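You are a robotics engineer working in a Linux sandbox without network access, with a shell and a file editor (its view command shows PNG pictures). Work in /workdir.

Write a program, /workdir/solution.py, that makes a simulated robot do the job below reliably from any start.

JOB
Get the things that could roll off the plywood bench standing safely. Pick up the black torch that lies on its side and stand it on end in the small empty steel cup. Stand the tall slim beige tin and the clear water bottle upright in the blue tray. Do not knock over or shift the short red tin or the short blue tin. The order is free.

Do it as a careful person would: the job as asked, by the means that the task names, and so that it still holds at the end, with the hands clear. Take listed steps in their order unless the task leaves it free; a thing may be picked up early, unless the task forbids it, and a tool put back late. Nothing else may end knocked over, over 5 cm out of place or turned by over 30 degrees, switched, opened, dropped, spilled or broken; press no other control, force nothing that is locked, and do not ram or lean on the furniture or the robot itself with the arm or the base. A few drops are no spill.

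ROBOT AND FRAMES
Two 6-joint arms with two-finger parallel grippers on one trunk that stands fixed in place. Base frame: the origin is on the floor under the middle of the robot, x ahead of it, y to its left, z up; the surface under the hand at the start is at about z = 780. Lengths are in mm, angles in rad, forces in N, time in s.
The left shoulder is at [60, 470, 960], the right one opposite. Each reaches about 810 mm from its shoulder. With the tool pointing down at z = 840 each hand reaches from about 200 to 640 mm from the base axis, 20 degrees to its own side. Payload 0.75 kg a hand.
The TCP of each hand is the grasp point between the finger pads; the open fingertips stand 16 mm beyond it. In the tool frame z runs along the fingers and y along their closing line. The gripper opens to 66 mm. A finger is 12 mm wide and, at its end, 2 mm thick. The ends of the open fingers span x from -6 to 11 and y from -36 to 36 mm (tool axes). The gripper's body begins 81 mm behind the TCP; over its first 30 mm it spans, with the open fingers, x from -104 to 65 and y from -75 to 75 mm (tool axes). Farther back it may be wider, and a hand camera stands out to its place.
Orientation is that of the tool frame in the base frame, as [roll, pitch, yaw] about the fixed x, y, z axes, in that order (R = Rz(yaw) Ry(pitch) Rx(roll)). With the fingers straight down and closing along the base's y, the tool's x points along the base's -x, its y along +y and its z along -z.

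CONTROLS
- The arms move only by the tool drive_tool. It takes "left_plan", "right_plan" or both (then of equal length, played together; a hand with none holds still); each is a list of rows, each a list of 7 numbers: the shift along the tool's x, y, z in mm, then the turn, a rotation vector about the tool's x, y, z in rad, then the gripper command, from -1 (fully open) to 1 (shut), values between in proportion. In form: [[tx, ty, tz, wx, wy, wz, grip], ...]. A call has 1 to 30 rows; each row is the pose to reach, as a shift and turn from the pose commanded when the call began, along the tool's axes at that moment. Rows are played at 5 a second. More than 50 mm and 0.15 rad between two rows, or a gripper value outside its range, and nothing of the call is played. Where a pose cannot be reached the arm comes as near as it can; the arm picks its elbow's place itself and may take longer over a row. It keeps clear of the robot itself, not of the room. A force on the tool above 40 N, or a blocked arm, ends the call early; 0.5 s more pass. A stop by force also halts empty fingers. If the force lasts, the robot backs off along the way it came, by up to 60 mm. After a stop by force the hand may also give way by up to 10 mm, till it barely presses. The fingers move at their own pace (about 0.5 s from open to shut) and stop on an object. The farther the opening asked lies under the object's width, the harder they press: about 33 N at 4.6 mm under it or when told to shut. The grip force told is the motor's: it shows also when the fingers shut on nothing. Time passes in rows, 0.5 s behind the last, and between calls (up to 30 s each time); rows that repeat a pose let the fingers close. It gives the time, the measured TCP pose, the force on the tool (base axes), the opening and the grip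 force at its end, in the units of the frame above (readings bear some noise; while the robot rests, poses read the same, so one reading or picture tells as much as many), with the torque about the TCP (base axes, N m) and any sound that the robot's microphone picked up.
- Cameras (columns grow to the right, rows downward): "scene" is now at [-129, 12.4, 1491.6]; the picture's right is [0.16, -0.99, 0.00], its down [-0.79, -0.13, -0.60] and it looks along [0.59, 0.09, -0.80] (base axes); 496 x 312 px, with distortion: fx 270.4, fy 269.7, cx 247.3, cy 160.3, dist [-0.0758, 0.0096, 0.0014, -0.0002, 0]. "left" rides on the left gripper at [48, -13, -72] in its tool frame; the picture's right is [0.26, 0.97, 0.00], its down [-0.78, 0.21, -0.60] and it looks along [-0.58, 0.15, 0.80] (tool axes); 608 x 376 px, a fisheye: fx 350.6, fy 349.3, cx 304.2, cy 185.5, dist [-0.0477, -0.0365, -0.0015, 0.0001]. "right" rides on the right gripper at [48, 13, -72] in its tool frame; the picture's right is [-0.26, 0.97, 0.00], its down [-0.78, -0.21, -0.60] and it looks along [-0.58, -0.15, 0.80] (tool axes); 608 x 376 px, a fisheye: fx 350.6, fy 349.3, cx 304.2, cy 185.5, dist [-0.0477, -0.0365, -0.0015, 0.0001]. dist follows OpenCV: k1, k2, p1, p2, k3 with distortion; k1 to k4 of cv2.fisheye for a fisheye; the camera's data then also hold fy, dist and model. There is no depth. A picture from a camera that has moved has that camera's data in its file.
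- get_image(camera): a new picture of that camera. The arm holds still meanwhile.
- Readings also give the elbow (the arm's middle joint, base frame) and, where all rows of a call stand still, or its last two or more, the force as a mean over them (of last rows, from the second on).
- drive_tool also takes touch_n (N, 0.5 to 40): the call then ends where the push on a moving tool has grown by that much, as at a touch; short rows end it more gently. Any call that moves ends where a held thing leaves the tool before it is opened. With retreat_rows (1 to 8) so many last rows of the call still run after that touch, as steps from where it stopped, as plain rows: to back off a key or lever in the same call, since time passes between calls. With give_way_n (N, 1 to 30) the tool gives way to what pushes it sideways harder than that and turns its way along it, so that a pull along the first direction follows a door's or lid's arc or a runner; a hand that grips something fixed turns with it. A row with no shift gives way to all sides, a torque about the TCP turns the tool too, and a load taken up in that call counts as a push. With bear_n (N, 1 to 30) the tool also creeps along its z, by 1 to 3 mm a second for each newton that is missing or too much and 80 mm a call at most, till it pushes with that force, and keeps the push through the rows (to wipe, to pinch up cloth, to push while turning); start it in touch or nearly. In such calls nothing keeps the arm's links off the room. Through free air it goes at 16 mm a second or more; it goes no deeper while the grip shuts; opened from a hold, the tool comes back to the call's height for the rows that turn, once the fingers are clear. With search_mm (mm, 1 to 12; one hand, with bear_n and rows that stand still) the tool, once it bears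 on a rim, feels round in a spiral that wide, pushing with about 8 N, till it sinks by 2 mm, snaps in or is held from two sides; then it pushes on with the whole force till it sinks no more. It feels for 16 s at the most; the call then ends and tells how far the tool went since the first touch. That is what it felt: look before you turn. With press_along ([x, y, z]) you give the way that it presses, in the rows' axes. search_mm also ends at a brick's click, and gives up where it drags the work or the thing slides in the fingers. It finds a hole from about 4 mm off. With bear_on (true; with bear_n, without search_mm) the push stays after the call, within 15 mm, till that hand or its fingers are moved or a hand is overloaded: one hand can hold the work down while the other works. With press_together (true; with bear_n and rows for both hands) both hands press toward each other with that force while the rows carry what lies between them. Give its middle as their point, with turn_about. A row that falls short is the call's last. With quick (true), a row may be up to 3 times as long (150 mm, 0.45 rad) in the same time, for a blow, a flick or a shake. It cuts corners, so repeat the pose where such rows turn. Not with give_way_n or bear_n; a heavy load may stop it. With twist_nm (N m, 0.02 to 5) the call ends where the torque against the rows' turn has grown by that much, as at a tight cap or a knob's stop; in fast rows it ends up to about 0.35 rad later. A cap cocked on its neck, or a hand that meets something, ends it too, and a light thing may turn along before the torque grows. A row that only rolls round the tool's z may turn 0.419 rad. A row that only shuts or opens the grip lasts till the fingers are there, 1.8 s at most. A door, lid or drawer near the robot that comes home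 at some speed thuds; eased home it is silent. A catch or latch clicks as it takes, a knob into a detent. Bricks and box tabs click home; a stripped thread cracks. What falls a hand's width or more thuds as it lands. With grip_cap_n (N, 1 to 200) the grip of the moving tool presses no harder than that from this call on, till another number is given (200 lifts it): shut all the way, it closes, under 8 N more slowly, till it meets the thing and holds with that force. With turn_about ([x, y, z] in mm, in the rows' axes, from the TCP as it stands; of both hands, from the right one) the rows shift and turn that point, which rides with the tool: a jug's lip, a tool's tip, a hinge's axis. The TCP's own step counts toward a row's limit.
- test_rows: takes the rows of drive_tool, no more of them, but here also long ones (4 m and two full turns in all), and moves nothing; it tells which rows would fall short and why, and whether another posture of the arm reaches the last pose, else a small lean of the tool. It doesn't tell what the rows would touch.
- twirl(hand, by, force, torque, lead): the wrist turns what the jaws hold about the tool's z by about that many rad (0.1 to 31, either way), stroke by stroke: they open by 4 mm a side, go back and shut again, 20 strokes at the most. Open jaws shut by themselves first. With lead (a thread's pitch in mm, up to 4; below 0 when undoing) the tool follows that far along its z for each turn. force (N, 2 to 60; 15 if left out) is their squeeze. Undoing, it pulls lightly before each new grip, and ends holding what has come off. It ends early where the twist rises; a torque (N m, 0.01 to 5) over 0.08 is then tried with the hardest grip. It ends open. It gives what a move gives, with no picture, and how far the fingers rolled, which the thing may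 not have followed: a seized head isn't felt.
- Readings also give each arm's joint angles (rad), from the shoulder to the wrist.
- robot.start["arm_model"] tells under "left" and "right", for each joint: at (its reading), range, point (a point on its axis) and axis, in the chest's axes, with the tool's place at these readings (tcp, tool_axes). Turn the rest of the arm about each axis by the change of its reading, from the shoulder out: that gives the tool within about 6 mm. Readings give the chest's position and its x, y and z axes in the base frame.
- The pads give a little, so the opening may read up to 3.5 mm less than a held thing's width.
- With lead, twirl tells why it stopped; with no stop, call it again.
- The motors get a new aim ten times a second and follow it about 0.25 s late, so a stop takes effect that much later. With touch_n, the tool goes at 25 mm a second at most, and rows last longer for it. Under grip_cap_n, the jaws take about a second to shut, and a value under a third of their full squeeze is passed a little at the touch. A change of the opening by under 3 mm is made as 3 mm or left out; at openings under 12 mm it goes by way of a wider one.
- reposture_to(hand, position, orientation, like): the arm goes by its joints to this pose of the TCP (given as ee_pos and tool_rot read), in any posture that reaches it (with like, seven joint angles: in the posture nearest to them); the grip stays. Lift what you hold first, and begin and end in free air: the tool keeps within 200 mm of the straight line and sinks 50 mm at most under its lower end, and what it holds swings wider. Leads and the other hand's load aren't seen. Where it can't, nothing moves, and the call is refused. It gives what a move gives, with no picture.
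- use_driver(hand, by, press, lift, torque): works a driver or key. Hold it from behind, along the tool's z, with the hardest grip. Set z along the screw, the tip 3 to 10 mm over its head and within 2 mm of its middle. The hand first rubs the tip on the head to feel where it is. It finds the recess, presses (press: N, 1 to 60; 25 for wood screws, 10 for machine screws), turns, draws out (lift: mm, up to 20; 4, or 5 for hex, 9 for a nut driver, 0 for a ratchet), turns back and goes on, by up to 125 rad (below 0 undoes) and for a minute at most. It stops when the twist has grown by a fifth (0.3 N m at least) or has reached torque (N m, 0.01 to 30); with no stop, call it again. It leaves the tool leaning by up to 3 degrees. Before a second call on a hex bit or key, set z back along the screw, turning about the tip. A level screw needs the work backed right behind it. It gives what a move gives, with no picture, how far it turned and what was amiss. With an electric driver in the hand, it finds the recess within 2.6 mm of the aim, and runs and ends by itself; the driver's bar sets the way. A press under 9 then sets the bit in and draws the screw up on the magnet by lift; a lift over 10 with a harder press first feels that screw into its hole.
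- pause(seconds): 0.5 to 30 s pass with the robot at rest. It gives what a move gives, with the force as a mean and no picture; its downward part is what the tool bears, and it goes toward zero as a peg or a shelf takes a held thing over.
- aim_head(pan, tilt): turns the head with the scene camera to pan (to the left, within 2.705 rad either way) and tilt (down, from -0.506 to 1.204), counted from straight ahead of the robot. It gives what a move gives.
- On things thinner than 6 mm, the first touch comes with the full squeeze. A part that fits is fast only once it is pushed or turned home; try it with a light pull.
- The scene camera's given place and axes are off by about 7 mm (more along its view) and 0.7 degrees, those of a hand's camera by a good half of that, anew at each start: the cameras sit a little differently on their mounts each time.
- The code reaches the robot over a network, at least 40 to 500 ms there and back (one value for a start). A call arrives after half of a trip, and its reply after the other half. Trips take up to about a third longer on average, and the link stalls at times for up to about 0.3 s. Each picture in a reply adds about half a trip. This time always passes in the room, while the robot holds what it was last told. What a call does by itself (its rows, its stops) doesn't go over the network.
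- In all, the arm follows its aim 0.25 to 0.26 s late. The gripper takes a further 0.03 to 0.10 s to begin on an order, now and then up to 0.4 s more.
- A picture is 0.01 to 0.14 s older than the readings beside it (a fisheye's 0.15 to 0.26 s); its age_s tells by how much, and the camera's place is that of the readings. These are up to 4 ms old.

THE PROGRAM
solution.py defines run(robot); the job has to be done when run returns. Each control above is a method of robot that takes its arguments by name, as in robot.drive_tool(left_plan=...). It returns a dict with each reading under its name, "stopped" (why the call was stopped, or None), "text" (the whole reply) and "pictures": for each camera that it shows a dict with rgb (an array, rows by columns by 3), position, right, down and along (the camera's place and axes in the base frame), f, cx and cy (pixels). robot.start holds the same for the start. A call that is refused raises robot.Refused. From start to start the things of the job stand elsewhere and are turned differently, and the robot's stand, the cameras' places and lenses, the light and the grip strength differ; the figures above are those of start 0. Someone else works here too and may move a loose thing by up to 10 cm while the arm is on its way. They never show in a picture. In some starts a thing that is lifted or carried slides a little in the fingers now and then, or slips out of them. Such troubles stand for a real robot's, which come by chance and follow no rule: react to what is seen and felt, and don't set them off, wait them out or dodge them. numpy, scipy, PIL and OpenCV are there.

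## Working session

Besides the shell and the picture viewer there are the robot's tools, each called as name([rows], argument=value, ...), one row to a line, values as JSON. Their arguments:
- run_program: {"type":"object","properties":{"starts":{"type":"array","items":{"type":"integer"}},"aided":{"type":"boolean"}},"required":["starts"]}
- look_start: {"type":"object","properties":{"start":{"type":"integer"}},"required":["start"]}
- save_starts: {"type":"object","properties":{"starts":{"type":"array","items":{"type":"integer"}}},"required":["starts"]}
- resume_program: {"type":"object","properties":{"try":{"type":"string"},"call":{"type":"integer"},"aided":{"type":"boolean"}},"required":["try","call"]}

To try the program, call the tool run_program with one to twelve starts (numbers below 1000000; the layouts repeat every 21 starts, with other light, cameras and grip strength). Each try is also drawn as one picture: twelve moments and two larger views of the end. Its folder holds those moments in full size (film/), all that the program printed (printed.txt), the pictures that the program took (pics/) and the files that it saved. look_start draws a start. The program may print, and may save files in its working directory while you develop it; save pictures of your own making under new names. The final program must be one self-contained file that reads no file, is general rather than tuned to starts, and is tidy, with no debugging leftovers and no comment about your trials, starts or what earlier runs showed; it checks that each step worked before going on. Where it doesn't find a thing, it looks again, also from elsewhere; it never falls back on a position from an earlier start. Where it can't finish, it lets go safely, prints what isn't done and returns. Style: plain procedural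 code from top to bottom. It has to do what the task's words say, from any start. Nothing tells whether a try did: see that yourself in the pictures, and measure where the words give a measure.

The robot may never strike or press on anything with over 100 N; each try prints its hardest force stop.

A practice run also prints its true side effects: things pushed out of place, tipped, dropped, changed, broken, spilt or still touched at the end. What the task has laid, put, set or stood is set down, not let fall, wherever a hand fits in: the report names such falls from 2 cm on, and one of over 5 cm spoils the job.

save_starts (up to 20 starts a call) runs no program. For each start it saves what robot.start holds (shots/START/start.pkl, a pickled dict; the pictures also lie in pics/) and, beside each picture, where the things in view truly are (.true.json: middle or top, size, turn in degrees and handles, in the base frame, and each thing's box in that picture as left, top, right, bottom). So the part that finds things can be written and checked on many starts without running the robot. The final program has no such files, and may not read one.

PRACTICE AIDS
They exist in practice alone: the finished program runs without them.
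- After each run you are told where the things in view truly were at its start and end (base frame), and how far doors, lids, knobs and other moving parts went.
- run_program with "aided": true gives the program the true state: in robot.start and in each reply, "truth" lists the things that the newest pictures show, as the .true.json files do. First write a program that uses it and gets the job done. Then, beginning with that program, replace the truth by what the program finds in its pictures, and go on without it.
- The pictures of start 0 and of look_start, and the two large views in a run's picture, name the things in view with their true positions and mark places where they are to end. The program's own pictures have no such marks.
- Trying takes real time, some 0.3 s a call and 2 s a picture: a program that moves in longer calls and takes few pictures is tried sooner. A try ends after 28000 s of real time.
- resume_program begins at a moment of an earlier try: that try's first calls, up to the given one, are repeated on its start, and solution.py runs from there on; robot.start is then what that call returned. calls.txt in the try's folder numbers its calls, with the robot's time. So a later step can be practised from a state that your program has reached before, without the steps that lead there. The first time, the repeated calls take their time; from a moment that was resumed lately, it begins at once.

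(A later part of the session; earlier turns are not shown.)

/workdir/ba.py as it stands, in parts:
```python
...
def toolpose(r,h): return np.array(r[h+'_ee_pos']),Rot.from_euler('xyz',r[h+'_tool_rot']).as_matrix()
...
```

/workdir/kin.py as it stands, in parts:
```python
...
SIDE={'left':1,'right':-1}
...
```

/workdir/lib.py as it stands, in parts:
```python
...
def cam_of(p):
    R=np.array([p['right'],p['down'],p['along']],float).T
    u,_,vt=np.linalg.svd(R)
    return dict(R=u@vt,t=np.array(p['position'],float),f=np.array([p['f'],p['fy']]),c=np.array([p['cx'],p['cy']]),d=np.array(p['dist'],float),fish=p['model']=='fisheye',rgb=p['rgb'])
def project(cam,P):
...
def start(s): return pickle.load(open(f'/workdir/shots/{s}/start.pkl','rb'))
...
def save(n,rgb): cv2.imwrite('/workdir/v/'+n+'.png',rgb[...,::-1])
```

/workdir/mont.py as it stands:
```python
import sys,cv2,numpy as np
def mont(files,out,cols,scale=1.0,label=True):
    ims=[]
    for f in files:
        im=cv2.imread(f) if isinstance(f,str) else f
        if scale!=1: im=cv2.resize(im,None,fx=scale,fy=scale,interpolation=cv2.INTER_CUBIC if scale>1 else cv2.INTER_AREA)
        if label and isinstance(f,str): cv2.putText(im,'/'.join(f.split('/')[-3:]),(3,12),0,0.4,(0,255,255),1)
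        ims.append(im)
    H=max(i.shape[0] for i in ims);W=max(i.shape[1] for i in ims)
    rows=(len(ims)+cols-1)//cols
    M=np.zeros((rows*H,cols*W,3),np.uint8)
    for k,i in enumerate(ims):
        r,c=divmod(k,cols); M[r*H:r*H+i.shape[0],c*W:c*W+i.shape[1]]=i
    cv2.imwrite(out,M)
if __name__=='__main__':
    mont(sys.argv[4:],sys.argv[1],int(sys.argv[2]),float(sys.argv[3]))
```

run_program(starts=[1,4,8,11,18,19], aided=true)

```text
start 1: the program ran to its end; ended at 43 s after 45 calls; force stops 0; side effects: none; picture: runs/004_start1/film.png
truly, at the start (base frame, mm): torch middle [274.0, 44.0, 802.0], turned -92.0 degrees; counting cup middle [388.0, 181.0, 815.0], turned -92.0 degrees; flux tin middle [388.0, 7.0, 865.0], turned -27.0 degrees; blue tray middle [640.0, -70.0, 797.0], turned -90.0 degrees; water bottle middle [313.0, -228.0, 881.0], turned -102.0 degrees; paste tin middle [710.0, -70.0, 818.0], turned -180.0 degrees; lid middle [313.0, -228.0, 980.0], turned -102.0 degrees; tips tin middle [480.0, 250.0, 805.0], turned -180.0 degrees; greasy nozzle middle [544.0, 149.0, 800.0], turned -164.0 degrees; greasy nozzle middle [547.0, 202.0, 800.0], turned -66.0 degrees; greasy nozzle middle [543.0, 251.0, 800.0], turned -58.0 degrees; greasy nozzle middle [588.0, 151.0, 800.0], turned -2.0 degrees; greasy nozzle middle [588.0, 197.0, 800.0], turned 119.0 degrees; greasy nozzle middle [587.0, 249.0, 800.0], turned 70.0 degrees; ultrasonic cleaner power switch middle [659.0, 135.0, 830.0], turned to 0.0 degrees (shut 0.0, open 90.0)
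truly, at the end (base frame, mm): torch middle [274.0, 44.0, 802.0], turned -92.0 degrees; counting cup middle [388.0, 181.0, 815.0], turned -92.0 degrees; flux tin middle [388.0, 7.0, 865.0], turned -27.0 degrees; blue tray middle [640.0, -70.0, 797.0], turned -90.0 degrees; water bottle middle [313.0, -228.0, 881.0], turned -102.0 degrees; paste tin middle [710.0, -70.0, 818.0], turned -180.0 degrees; lid middle [313.0, -228.0, 980.0], turned -102.0 degrees; tips tin middle [480.0, 250.0, 805.0], turned -180.0 degrees; greasy nozzle middle [543.0, 251.0, 800.0], turned -58.0 degrees; magnetised punch middle [570.0, 422.0, 802.0], turned -83.0 degrees; magnetised punch middle [564.0, 479.0, 802.0], turned -25.0 degrees; greasy nozzle middle [547.0, 202.0, 800.0], turned -66.0 degrees; greasy nozzle middle [587.0, 249.0, 800.0], turned 70.0 degrees; magnetised punch middle [615.0, 422.0, 802.0], turned 171.0 degrees; greasy nozzle middle [544.0, 149.0, 800.0], turned -164.0 degrees
truly, parts that move: ultrasonic cleaner power switch turns from 0 (shut) to 90 (open) degrees: 0 at the start, 0 to 0 on the way, 0 at the end; ultrasonic cleaner lid turns from 0 (shut) to 105 (open) degrees: -0 at the start, -0 to -0 on the way, -0 at the end
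{'torch': array([274.,  44., 802.]), 'counting cup': array([388., 181., 815.]), 'flux tin': array([388.,   7., 865.]), 'blue tray': array([640., -70., 797.]), 'water bottle': array([ 313., -228.,  881.]), 'paste tin': array([710., -70., 818.]), 'lid': array([ 313., -228.,  980.]), 'tips tin': array([480., 250., 805.]), 'greasy nozzle': array([544., 149., 800.]), 'ultrasonic cleaner power switch': array([659., 135., 830.]), 'magnetised punch': array([615., 422., 802.])}

start 4: the program ran to its end; ended at 56 s after 45 calls; force stops 0; side effects: none; picture: runs/004_start4/film.png
truly, at the start (base frame, mm): torch middle [307.0, 184.0, 802.0], turned -29.0 degrees; counting cup middle [435.0, -23.0, 815.0], turned -7.0 degrees; flux tin middle [320.0, -9.0, 865.0], turned 75.0 degrees; blue tray middle [628.0, -74.0, 797.0], turned -89.0 degrees; water bottle middle [415.0, -228.0, 881.0], turned -15.0 degrees; paste tin middle [698.0, -72.0, 818.0], turned -179.0 degrees; lid middle [415.0, -228.0, 980.0], turned -15.0 degrees; tips tin middle [480.0, 250.0, 805.0], turned 180.0 degrees; greasy nozzle middle [545.0, 149.0, 800.0], turned -164.0 degrees; red tray middle [610.0, -250.0, 797.0], turned -90.0 degrees; greasy nozzle middle [547.0, 202.0, 800.0], turned -66.0 degrees; greasy nozzle middle [588.0, 151.0, 800.0], turned -2.0 degrees; greasy nozzle middle [543.0, 251.0, 800.0], turned -58.0 degrees; greasy nozzle middle [588.0, 197.0, 800.0], turned 119.0 degrees; greasy nozzle middle [588.0, 249.0, 800.0], turned 70.0 degrees; ultrasonic cleaner power switch middle [659.0, 135.0, 830.0], turned to 0.0 degrees (shut 0.0, open 90.0)
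truly, at the end (base frame, mm): torch middle [307.0, 184.0, 802.0], turned -29.0 degrees; counting cup middle [435.0, -23.0, 815.0], turned -7.0 degrees; flux tin middle [320.0, -9.0, 865.0], turned 75.0 degrees; blue tray middle [628.0, -74.0, 797.0], turned -89.0 degrees; water bottle middle [415.0, -228.0, 881.0], turned -15.0 degrees; paste tin middle [698.0, -72.0, 818.0], turned -179.0 degrees; lid middle [415.0, -228.0, 980.0], turned -15.0 degrees; tips tin middle [480.0, 250.0, 805.0], turned 180.0 degrees; greasy nozzle middle [543.0, 251.0, 800.0], turned -58.0 degrees; magnetised punch middle [570.0, 422.0, 802.0], turned -83.0 degrees; magnetised punch middle [564.0, 478.0, 802.0], turned -25.0 degrees; greasy nozzle middle [547.0, 202.0, 800.0], turned -66.0 degrees; greasy nozzle middle [588.0, 249.0, 800.0], turned 70.0 degrees; magnetised punch middle [615.0, 422.0, 802.0], turned 171.0 degrees; greasy nozzle middle [545.0, 149.0, 800.0], turned -164.0 degrees; red tray middle [610.0, -250.0, 797.0], turned -90.0 degrees
truly, parts that move: ultrasonic cleaner power switch turns from 0 (shut) to 90 (open) degrees: 0 at the start, 0 to 0 on the way, 0 at the end; ultrasonic cleaner lid turns from 0 (shut) to 105 (open) degrees: -0 at the start, -0 to -0 on the way, -0 at the end
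{'torch': array([307., 184., 802.]), 'counting cup': array([435., -23., 815.]), 'flux tin': array([320.,  -9., 865.]), 'blue tray': array([628., -74., 797.]), 'water bottle': array([ 415., -228.,  881.]), 'paste tin': array([698., -72., 818.]), 'lid': array([ 415., -228.,  980.]), 'tips tin': array([480., 250., 805.]), 'greasy nozzle': array([545., 149., 800.]), 'red tray': array([ 610., -250.,  797.]), 'ultrasonic cleaner power switch': array([659., 135., 830.]), 'magnetised punch': array([615., 422., 802.])}

start 8: the program ran to its end; ended at 52 s after 45 calls; force stops 0; side effects: none; picture: runs/004_start8/film.png
truly, at the start (base frame, mm): torch middle [334.0, 64.0, 802.0], turned 51.0 degrees; counting cup middle [480.0, 100.0, 815.0], turned -180.0 degrees; flux tin middle [358.0, -70.0, 865.0], turned -60.0 degrees; blue tray middle [640.0, -70.0, 797.0], turned -90.0 degrees; water bottle middle [450.0, -125.0, 881.0], turned 148.0 degrees; paste tin middle [710.0, -70.0, 818.0], turned -180.0 degrees; lid middle [450.0, -125.0, 980.0], turned 148.0 degrees; tips tin middle [480.0, 250.0, 805.0], turned -180.0 degrees; greasy nozzle middle [544.0, 149.0, 800.0], turned -164.0 degrees; greasy nozzle middle [547.0, 202.0, 800.0], turned -66.0 degrees; greasy nozzle middle [543.0, 251.0, 800.0], turned -58.0 degrees; greasy nozzle middle [588.0, 151.0, 800.0], turned -2.0 degrees; greasy nozzle middle [588.0, 197.0, 800.0], turned 119.0 degrees; greasy nozzle middle [587.0, 249.0, 800.0], turned 70.0 degrees; red tray middle [610.0, -250.0, 797.0], turned -90.0 degrees; ultrasonic cleaner power switch middle [659.0, 135.0, 830.0], turned to 0.0 degrees (shut 0.0, open 90.0)
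truly, at the end (base frame, mm): torch middle [334.0, 64.0, 802.0], turned 51.0 degrees; counting cup middle [480.0, 100.0, 815.0], turned -180.0 degrees; flux tin middle [358.0, -70.0, 865.0], turned -60.0 degrees; blue tray middle [640.0, -70.0, 797.0], turned -90.0 degrees; water bottle middle [450.0, -125.0, 881.0], turned 148.0 degrees; paste tin middle [710.0, -70.0, 818.0], turned -180.0 degrees; lid middle [450.0, -125.0, 980.0], turned 148.0 degrees; tips tin middle [480.0, 250.0, 805.0], turned -180.0 degrees; greasy nozzle middle [543.0, 251.0, 800.0], turned -58.0 degrees; magnetised punch middle [570.0, 422.0, 802.0], turned -83.0 degrees; magnetised punch middle [564.0, 479.0, 802.0], turned -25.0 degrees; greasy nozzle middle [547.0, 202.0, 800.0], turned -66.0 degrees; greasy nozzle middle [587.0, 249.0, 800.0], turned 70.0 degrees; magnetised punch middle [615.0, 422.0, 802.0], turned 171.0 degrees; greasy nozzle middle [544.0, 149.0, 800.0], turned -164.0 degrees; greasy nozzle middle [588.0, 197.0, 800.0], turned 119.0 degrees
truly, parts that move: ultrasonic cleaner power switch turns from 0 (shut) to 90 (open) degrees: 0 at the start, 0 to 0 on the way, 0 at the end; ultrasonic cleaner lid turns from 0 (shut) to 105 (open) degrees: -0 at the start, -0 to -0 on the way, -0 at the end
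{'torch': array([334.,  64., 802.]), 'counting cup': array([480., 100., 815.]), 'flux tin': array([358., -70., 865.]), 'blue tray': array([640., -70., 797.]), 'water bottle': array([ 450., -125.,  881.]), 'paste tin': array([710., -70., 818.]), 'lid': array([ 450., -125.,  980.]), 'tips tin': array([480., 250., 805.]), 'greasy nozzle': array([544., 149., 800.]), 'red tray': array([ 610., -250.,  797.]), 'ultrasonic cleaner power switch': array([659., 135., 830.]), 'magnetised punch': array([615., 422., 802.])}

start 11: the program ran to its end; ended at 58 s after 45 calls; force stops 0; side effects: none; picture: runs/004_start11/film.png
truly, at the start (base frame, mm): torch middle [312.0, 2.0, 802.0], turned -159.0 degrees; counting cup middle [480.0, 100.0, 815.0], turned -180.0 degrees; flux tin middle [339.0, -96.0, 865.0], turned -41.0 degrees; blue tray middle [640.0, -70.0, 797.0], turned -90.0 degrees; water bottle middle [417.0, -117.0, 881.0], turned -94.0 degrees; paste tin middle [710.0, -70.0, 818.0], turned -180.0 degrees; lid middle [417.0, -117.0, 980.0], turned -94.0 degrees; red tray middle [610.0, -250.0, 797.0], turned -90.0 degrees; tips tin middle [480.0, 250.0, 805.0], turned -180.0 degrees; greasy nozzle middle [544.0, 149.0, 800.0], turned -164.0 degrees; greasy nozzle middle [547.0, 202.0, 800.0], turned -66.0 degrees; greasy nozzle middle [543.0, 251.0, 800.0], turned -58.0 degrees; shop rag middle [612.0, -460.0, 781.0], its own corners [[659.0, -355.0, 781.0], [658.0, -357.0, 783.0], [668.0, -556.0, 783.0], [671.0, -555.0, 781.0]], 52% lying open; greasy nozzle middle [588.0, 151.0, 800.0], turned -2.0 degrees; greasy nozzle middle [588.0, 197.0, 800.0], turned 119.0 degrees
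truly, at the end (base frame, mm): torch middle [312.0, 2.0, 802.0], turned -159.0 degrees; counting cup middle [480.0, 100.0, 815.0], turned -180.0 degrees; flux tin middle [339.0, -96.0, 865.0], turned -41.0 degrees; blue tray middle [640.0, -70.0, 797.0], turned -90.0 degrees; water bottle middle [417.0, -117.0, 881.0], turned -94.0 degrees; paste tin middle [710.0, -70.0, 818.0], turned -180.0 degrees; lid middle [417.0, -117.0, 980.0], turned -94.0 degrees; tips tin middle [480.0, 250.0, 805.0], turned -180.0 degrees; greasy nozzle middle [543.0, 251.0, 800.0], turned -58.0 degrees; magnetised punch middle [570.0, 422.0, 802.0], turned -83.0 degrees; magnetised punch middle [564.0, 479.0, 802.0], turned -25.0 degrees; greasy nozzle middle [547.0, 202.0, 800.0], turned -66.0 degrees; greasy nozzle middle [587.0, 249.0, 800.0], turned 70.0 degrees; magnetised punch middle [615.0, 422.0, 802.0], turned 171.0 degrees; greasy nozzle middle [544.0, 149.0, 800.0], turned -164.0 degrees; magnetised punch middle [615.0, 473.0, 802.0], turned -22.0 degrees
truly, parts that move: ultrasonic cleaner power switch turns from 0 (shut) to 90 (open) degrees: 0 at the start, 0 to 0 on the way, 0 at the end; ultrasonic cleaner lid turns from 0 (shut) to 105 (open) degrees: -0 at the start, -0 to -0 on the way, -0 at the end
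{'torch': array([312.,   2., 802.]), 'counting cup': array([480., 100., 815.]), 'flux tin': array([339., -96., 865.]), 'blue tray': array([640., -70., 797.]), 'water bottle': array([ 417., -117.,  881.]), 'paste tin': array([710., -70., 818.]), 'lid': array([ 417., -117.,  980.]), 'red tray': array([ 610., -250.,  797.]), 'tips tin': array([480., 250., 805.]), 'greasy nozzle': array([544., 149., 800.]), 'shop rag': array([ 612., -460.,  781.]), 'magnetised punch': array([615., 473., 802.])}

start 18: the program ran to its end; ended at 66 s after 45 calls; force stops 0; side effects: none; picture: runs/004_start18/film.png
truly, at the start (base frame, mm): torch middle [298.0, 181.0, 802.0], turned -129.0 degrees; counting cup middle [456.0, -21.0, 815.0], turned 180.0 degrees; flux tin middle [427.0, -133.0, 865.0], turned 84.0 degrees; blue tray middle [640.0, -70.0, 797.0], turned -90.0 degrees; water bottle middle [342.0, -81.0, 881.0], turned -93.0 degrees; paste tin middle [710.0, -70.0, 818.0], turned -180.0 degrees; lid middle [342.0, -81.0, 980.0], turned -93.0 degrees; tips tin middle [480.0, 250.0, 805.0], turned -180.0 degrees; greasy nozzle middle [544.0, 149.0, 800.0], turned -164.0 degrees; greasy nozzle middle [547.0, 202.0, 800.0], turned -66.0 degrees; greasy nozzle middle [588.0, 151.0, 800.0], turned -2.0 degrees; greasy nozzle middle [543.0, 251.0, 800.0], turned -58.0 degrees; greasy nozzle middle [588.0, 197.0, 800.0], turned 119.0 degrees; ultrasonic cleaner power switch middle [659.0, 135.0, 830.0], turned to 0.0 degrees (shut 0.0, open 90.0); greasy nozzle middle [587.0, 249.0, 800.0], turned 70.0 degrees
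truly, at the end (base frame, mm): torch middle [298.0, 181.0, 802.0], turned -129.0 degrees; counting cup middle [456.0, -21.0, 815.0], turned 180.0 degrees; flux tin middle [427.0, -133.0, 865.0], turned 84.0 degrees; blue tray middle [640.0, -70.0, 797.0], turned -90.0 degrees; water bottle middle [342.0, -81.0, 881.0], turned -93.0 degrees; paste tin middle [710.0, -70.0, 818.0], turned -180.0 degrees; lid middle [342.0, -81.0, 980.0], turned -93.0 degrees; tips tin middle [480.0, 250.0, 805.0], turned -180.0 degrees; greasy nozzle middle [543.0, 251.0, 800.0], turned -58.0 degrees; magnetised punch middle [570.0, 422.0, 802.0], turned -83.0 degrees; magnetised punch middle [564.0, 479.0, 802.0], turned -25.0 degrees; greasy nozzle middle [547.0, 202.0, 800.0], turned -66.0 degrees; greasy nozzle middle [587.0, 249.0, 800.0], turned 70.0 degrees; magnetised punch middle [615.0, 422.0, 802.0], turned 171.0 degrees; greasy nozzle middle [544.0, 149.0, 800.0], turned -164.0 degrees
truly, parts that move: ultrasonic cleaner power switch turns from 0 (shut) to 90 (open) degrees: 0 at the start, 0 to 0 on the way, 0 at the end; ultrasonic cleaner lid turns from 0 (shut) to 105 (open) degrees: -0 at the start, -0 to -0 on the way, -0 at the end
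{'torch': array([298., 181., 802.]), 'counting cup': array([456., -21., 815.]), 'flux tin': array([ 427., -133.,  865.]), 'blue tray': array([640., -70., 797.]), 'water bottle': array([342., -81., 881.]), 'paste tin': array([710., -70., 818.]), 'lid': array([342., -81., 980.]), 'tips tin': array([480., 250., 805.]), 'greasy nozzle': array([544., 149., 800.]), 'ultrasonic cleaner power switch': array([659., 135., 830.]), 'magnetised punch': array([615., 422., 802.])}

start 19: the program ran to its end; ended at 49 s after 45 calls; force stops 0; side effects: none; picture: runs/004_start19/film.png
truly, at the start (base frame, mm): torch middle [277.0, 0.0, 802.0], turned 145.0 degrees; counting cup middle [446.0, 70.0, 815.0], turned -50.0 degrees; flux tin middle [339.0, -126.0, 865.0], turned 138.0 degrees; blue tray middle [640.0, -120.0, 797.0], turned -90.0 degrees; water bottle middle [426.0, -160.0, 881.0], turned -107.0 degrees; paste tin middle [710.0, -120.0, 818.0], turned 180.0 degrees; lid middle [426.0, -160.0, 980.0], turned -107.0 degrees; tips tin middle [480.0, 200.0, 805.0], turned 180.0 degrees; greasy nozzle middle [545.0, 99.0, 800.0], turned -164.0 degrees; greasy nozzle middle [547.0, 152.0, 800.0], turned -66.0 degrees; greasy nozzle middle [543.0, 201.0, 800.0], turned -58.0 degrees; greasy nozzle middle [588.0, 101.0, 800.0], turned -2.0 degrees; greasy nozzle middle [588.0, 147.0, 800.0], turned 119.0 degrees
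truly, at the end (base frame, mm): torch middle [277.0, 0.0, 802.0], turned 145.0 degrees; counting cup middle [446.0, 70.0, 815.0], turned -50.0 degrees; flux tin middle [339.0, -126.0, 865.0], turned 138.0 degrees; blue tray middle [640.0, -120.0, 797.0], turned -90.0 degrees; water bottle middle [426.0, -160.0, 881.0], turned -107.0 degrees; paste tin middle [710.0, -120.0, 818.0], turned 180.0 degrees; lid middle [426.0, -160.0, 980.0], turned -107.0 degrees; tips tin middle [480.0, 200.0, 805.0], turned 180.0 degrees; magnetised punch middle [570.0, 372.0, 802.0], turned -83.0 degrees; magnetised punch middle [564.0, 428.0, 802.0], turned -25.0 degrees; greasy nozzle middle [543.0, 201.0, 800.0], turned -58.0 degrees; magnetised punch middle [615.0, 372.0, 802.0], turned 171.0 degrees; magnetised punch middle [615.0, 422.0, 802.0], turned -22.0 degrees; red tray middle [610.0, -300.0, 797.0], turned -90.0 degrees; greasy nozzle middle [547.0, 152.0, 800.0], turned -66.0 degrees
truly, parts that move: ultrasonic cleaner power switch turns from 0 (shut) to 90 (open) degrees: 0 at the start, 0 to 0 on the way, 0 at the end; ultrasonic cleaner lid turns from 0 (shut) to 105 (open) degrees: -0 at the start, -0 to -0 on the way, -0 at the end
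{'torch': array([277.,   0., 802.]), 'counting cup': array([446.,  70., 815.]), 'flux tin': array([ 339., -126.,  865.]), 'blue tray': array([ 640., -120.,  797.]), 'water bottle': array([ 426., -160.,  881.]), 'paste tin': array([ 710., -120.,  818.]), 'lid': array([ 426., -160.,  980.]), 'tips tin': array([480., 200., 805.]), 'greasy nozzle': array([547., 152., 800.]), 'magnetised punch': array([615., 422., 802.]), 'red tray': array([ 610., -300.,  797.])}
```

```bash
cd /workdir; ls runs
```

```text
003_start0
004_start1
004_start11
004_start18
004_start19
004_start4
004_start8
```

```bash
cd /workdir; python3 mont.py v/a.png 3 1 $(ls runs/004_start8/pics/0*.png | tail -n +4 | head -15)
```

```text
(no output)
```

View /workdir/v/a.png

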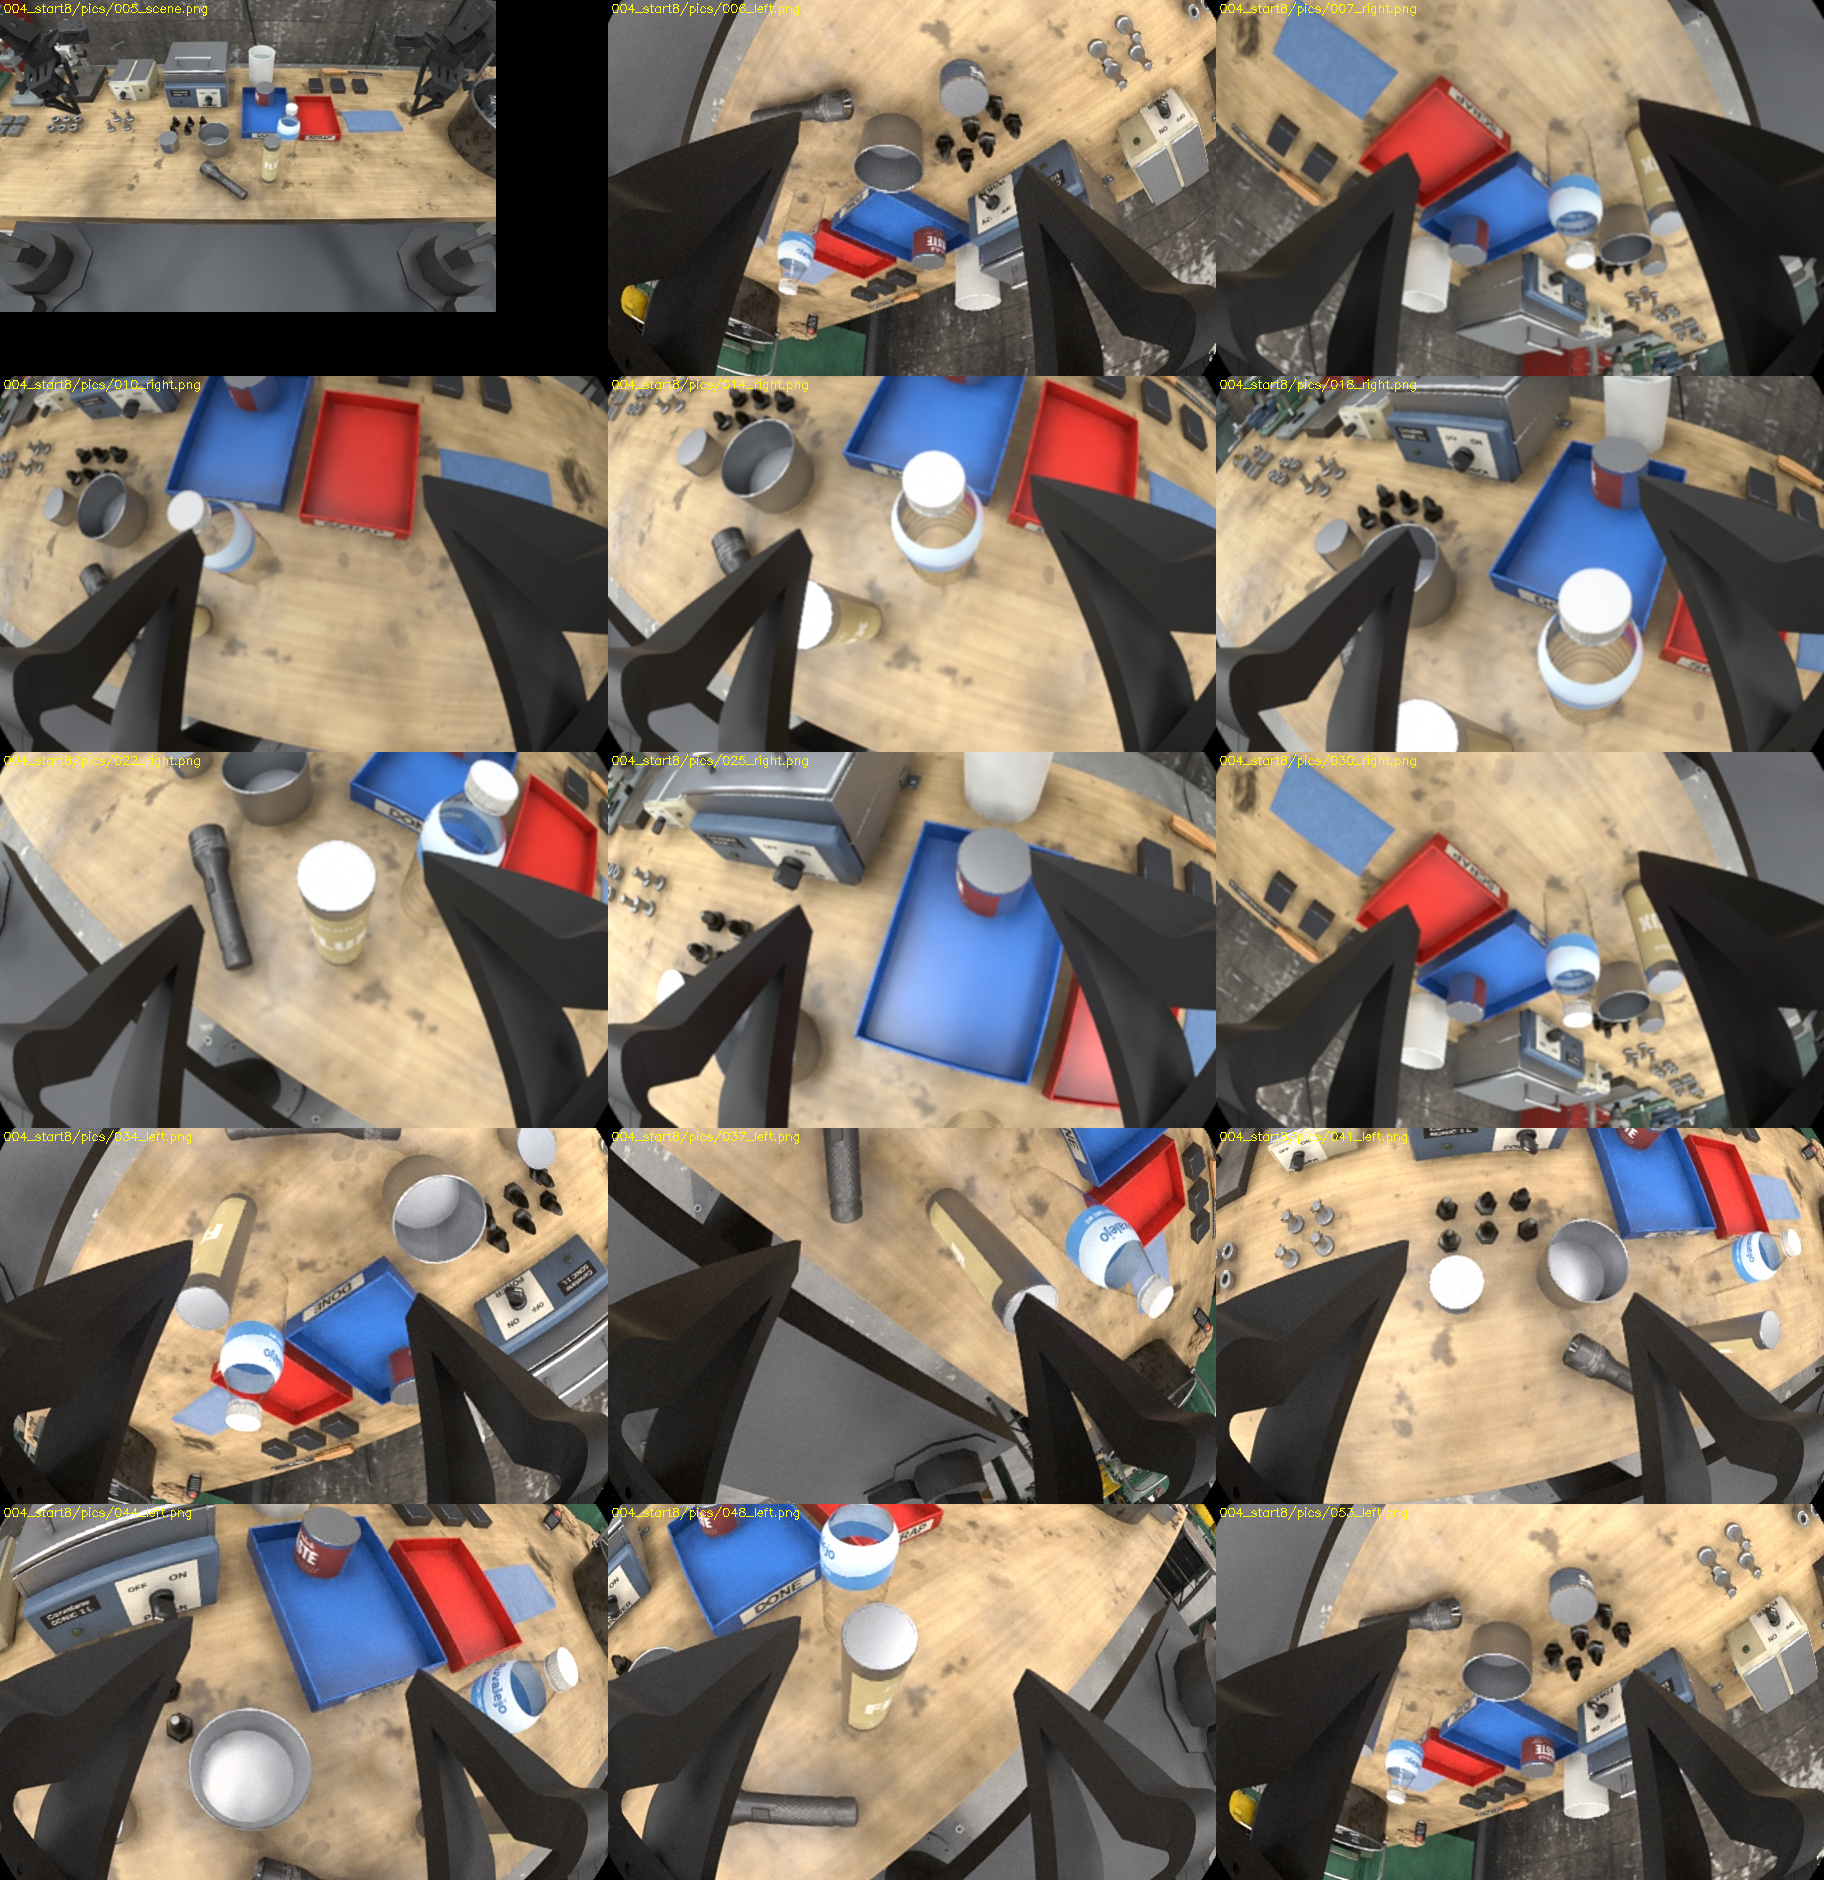

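```bash
cd /workdir; sed -i "s/for name,(j,m,b,s) in dict(.*).items():/for name,(j,m,b,s) in dict(joints=(1,1,0,0),jb=(1,1,1,0),all=(1,1,1,1)).items():/" ba2.py; for s in 1 4 8 11 18 19; do echo == $s; python3 reg.py runs/004_start$s | grep -c fail;  python3 ba.py runs/004_start$s | sed -n 2p; python3 ba2.py runs/004_start$s | sed -n '1,6p;7s/scene.*//p' | sed 's/sag.*//; s/base \[[-0. ]*\] \[[-0. ]*\]//'; done
```

```text
== 1
0
free 0.5334078299993136
joints 1.346 scene [-0.81  0.56  0.63] [  4.    -0.18 -11.19]
  q [-1.25 -0.52  0.85  3.59 -0.77 -0.87] mount [-0.38 -0.17  0.13] [-4.17  1.48  4.99]  
  q [-0.4  -0.15 -0.15  1.41  0.04  3.71] mount [ 0.34  0.57 -0.7 ] [-1.39  6.93  0.37]  
jb 0.835 scene [-0.59  0.75  0.37] [ 1.6  -0.35 -6.77]
  q [-1.17  0.21  0.53  3.46 -0.83 -0.38] mount [-0.4  -0.1   0.67] [-5.01  1.57  6.03] base [-0.21 -0.35 -0.22] [-3.13  3.49  2.87] 
  q [ 3.14 -0.27 -0.43  1.55  0.03  4.01] mount [ 0.06  0.38 -1.18] [ 0.99  4.99 -0.29] base [ 0.17  0.63 -3.74] [-4.21 -1.88 -1.72] 
all 0.802 
== 4
0
free 0.6374333653096762
joints 1.131 scene [-0.14  0.54 -0.71] [6.32 2.71 0.24]
  q [ 0.68  0.18  0.12  0.53 -0.35  6.07] mount [-0.3  -0.09 -0.47] [-0.19  1.86 -3.54]  
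  q [ 0.21  0.45  0.7  -2.87  1.1   3.3 ] mount [-0.92  0.2  -0.07] [-6.12  1.88 -5.07]  
jb 0.718 scene [-0.2   0.06 -0.03] [ 0.97  0.24 -4.06]
  q [-1.35  0.42  0.19  0.49 -0.57  6.19] mount [-0.26 -0.03 -0.3 ] [-0.77  2.28 -2.24] base [-0.1  -0.36 -1.19] [-7.61 -1.01  1.38] 
  q [ 1.29  0.78  0.75 -2.86  1.08  3.29] mount [-0.78  0.13  0.08] [-5.71  2.78 -3.04] base [-0.13 -1.04 -0.48] [ 3.16 -0.07 -0.33] 
all 0.692 
== 8
0
free 0.6270606827307313
joints 1.084 scene [-0.02 -0.35 -0.47] [-0.47 -5.79  6.36]
  q [ 0.74  0.18 -0.37 -0.35 -1.34 -2.07] mount [-0.58 -0.15 -0.28] [ 3.65 -1.5   6.06]  
  q [ 1.44  0.32  0.07 -5.41 -0.46 -0.17] mount [ 0.25  0.15 -0.05] [-1.32 -1.26  3.84]  
jb 0.734 scene [-0.12 -0.4  -0.35] [-0.12 -1.5   5.08]
  q [ 1.42 -0.28  0.05 -0.24 -1.54 -1.72] mount [-0.57 -0.1   0.2 ] [ 3.66 -0.76  6.54] base [0.13 0.3  0.99] [-0.24  2.2   1.91] 
  q [-0.67 -0.14  0.09 -5.35 -0.45 -0.64] mount [ 0.33 -0.03  0.47] [0.17 0.58 3.84] base [-0.5   0.01  2.24] [ 0.8   4.67 -1.83] 
all 0.721 
== 11
0
free 0.563664314460024
joints 0.95 scene [0.28 0.2  0.49] [-1.91 -3.66  1.16]
  q [ 0.89 -0.27  0.33 -2.17  0.72  1.79] mount [ 0.26 -0.41 -0.18] [-0.06  0.69  5.48]  
  q [ 0.21  0.23  0.11 -1.1   0.79 -2.4 ] mount [ 0.21  0.29 -0.05] [10.28 -1.38 -9.65]  
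jb 0.644 scene [ 0.25 -0.01  0.19] [-0.87 -0.89 -2.55]
  q [ 1.3  -0.33  0.48 -2.16  0.65  2.21] mount [ 0.2  -0.41  0.23] [0.05 0.54 5.74] base [0.09 0.21 0.17] [5.56 0.27 2.47] 
  q [ 1.05  0.3   0.19 -1.14  0.8  -2.62] mount [0.3  0.27 0.17] [10.26 -0.72 -9.2 ] base [-0.06 -0.47 -1.25] [-1.56  3.79 -1.1 ] 
all 0.623 
== 18
0
free 0.5343949952531565
joints 0.879 scene [-0.13  0.22 -1.52] [-1.97  9.07  6.5 ]
  q [ 2.    0.54 -0.39 -2.6  -2.29 -2.34] mount [-0.38  0.09  0.18] [ 4.79  3.07 -1.19]  
  q [-1.09  0.26 -0.15  0.59  3.47  1.29] mount [-0.05 -0.21 -0.23] [-2.37  2.88  2.47]  
jb 0.691 scene [ 0.   -0.01 -0.32] [-1.    0.97  3.57]
  q [ 0.51  0.51 -0.12 -2.6  -2.57 -2.24] mount [-0.36  0.11  0.26] [ 4.68  3.12 -0.22] base [ 0.19 -0.25 -0.24] [-7.66 -2.95  2.21] 
  q [-0.27  0.62 -0.09  0.54  3.46  1.5 ] mount [-0.04 -0.12 -0.38] [-3.57  2.41  3.07] base [ 0.3  -0.45  0.3 ] [12.27 -1.49 -0.52] 
all 0.624 
== 19
0
free 0.5548007602005137
joints 0.845 scene [ 0.34 -0.24 -0.31] [-11.01   1.96   3.5 ]
  q [ 0.24 -0.53  0.45  0.36 -1.    1.62] mount [-0.38  0.37 -0.6 ] [-0.55  4.36  5.29]  
  q [-1.62 -0.    0.08  3.12  1.52 -0.11] mount [ 0.11 -0.42 -0.29] [ 1.7   0.72 -5.29]  
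jb 0.625 scene [ 0.43 -0.13  0.03] [-3.71  0.03  8.66]
  q [ 0.42 -0.13 -0.19  0.15 -0.76  1.92] mount [-0.37  0.32 -0.37] [0.2  3.88 2.95] base [-0.1   0.33  0.33] [6.29 2.21 0.45] 
  q [ 0.31  0.48 -0.19  3.13  1.5  -0.35] mount [ 0.04 -0.34  0.05] [ 1.38  0.73 -5.89] base [ 0.24 -0.31 -1.52] [10.73 -2.36 -1.4 ] 
all 0.607 
```

```bash
cd /workdir; cat > fing.py <<'E'
from ba import *
def toolcam(d,h):
    cam=cam_of(d['pictures'][h]); p,R=toolpose(d,h)
    return dict(cam,R=R.T@cam['R'],t=R.T@(cam['t']-p))
if __name__=='__main__':
    for s in range(3):
        for h in SIDE:
            c=toolcam(start(s),h); print(h,c['t'],c['R'].T.ravel(),c['f'],c['c'],c['d'])
    ims=[]
    for s in (1,19):
      log=pickle.load(open(f'runs/004_start{s}/log.pkl','rb'))
      for h in SIDE:
        im=np.mean([np.sqrt(r['pictures'][h]['rgb']/255.) for n,k,r in log if h in r['pictures']],0)
        im=cv2.resize((im*300).clip(0,255).astype(np.uint8),None,fx=1.5,fy=1.5)
        c=toolcam(start(s),h)
        for y in (-33,33):
            for P in [(6,y,16),(-6,y,16),(6,y,0),(-6,y,0),(0,0,0)]:
                cv2.circle(im,tuple((project(c,P)*1.5).astype(int)),2,(255,0,0),-1)
        ims.append(im)
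    save('a',np.vstack([np.hstack(ims[:2]),np.hstack(ims[2:])]))
E
python3 fing.py
```

```text
left [ 47.04 -13.01 -72.21] [ 0.26  0.97  0.   -0.78  0.21 -0.6  -0.58  0.15  0.8 ] [350.6 349.3] [304.2 185.5] [-0.05 -0.04 -0.    0.  ]
right [ 49.04  13.15 -73.17] [-0.26  0.97  0.   -0.78 -0.2  -0.6  -0.58 -0.15  0.8 ] [350.6 349.3] [304.2 185.5] [-0.05 -0.04 -0.    0.  ]
left [ 47.31 -13.06 -72.09] [ 0.26  0.97  0.   -0.78  0.21 -0.6  -0.58  0.15  0.8 ] [350.6 349.3] [304.2 185.5] [-0.05 -0.04 -0.    0.  ]
right [ 48.74  13.25 -73.07] [-0.26  0.97  0.   -0.78 -0.2  -0.6  -0.58 -0.15  0.8 ] [350.6 349.3] [304.2 185.5] [-0.05 -0.04 -0.    0.  ]
left [ 47.9  -11.52 -72.22] [ 0.26  0.97  0.   -0.78  0.21 -0.6  -0.58  0.15  0.8 ] [350.6 349.3] [304.2 185.5] [-0.05 -0.04 -0.    0.  ]
right [ 48.62  12.29 -73.24] [-0.26  0.97  0.   -0.78 -0.2  -0.6  -0.58 -0.15  0.8 ] [350.6 349.3] [304.2 185.5] [-0.05 -0.04 -0.    0.  ]
```

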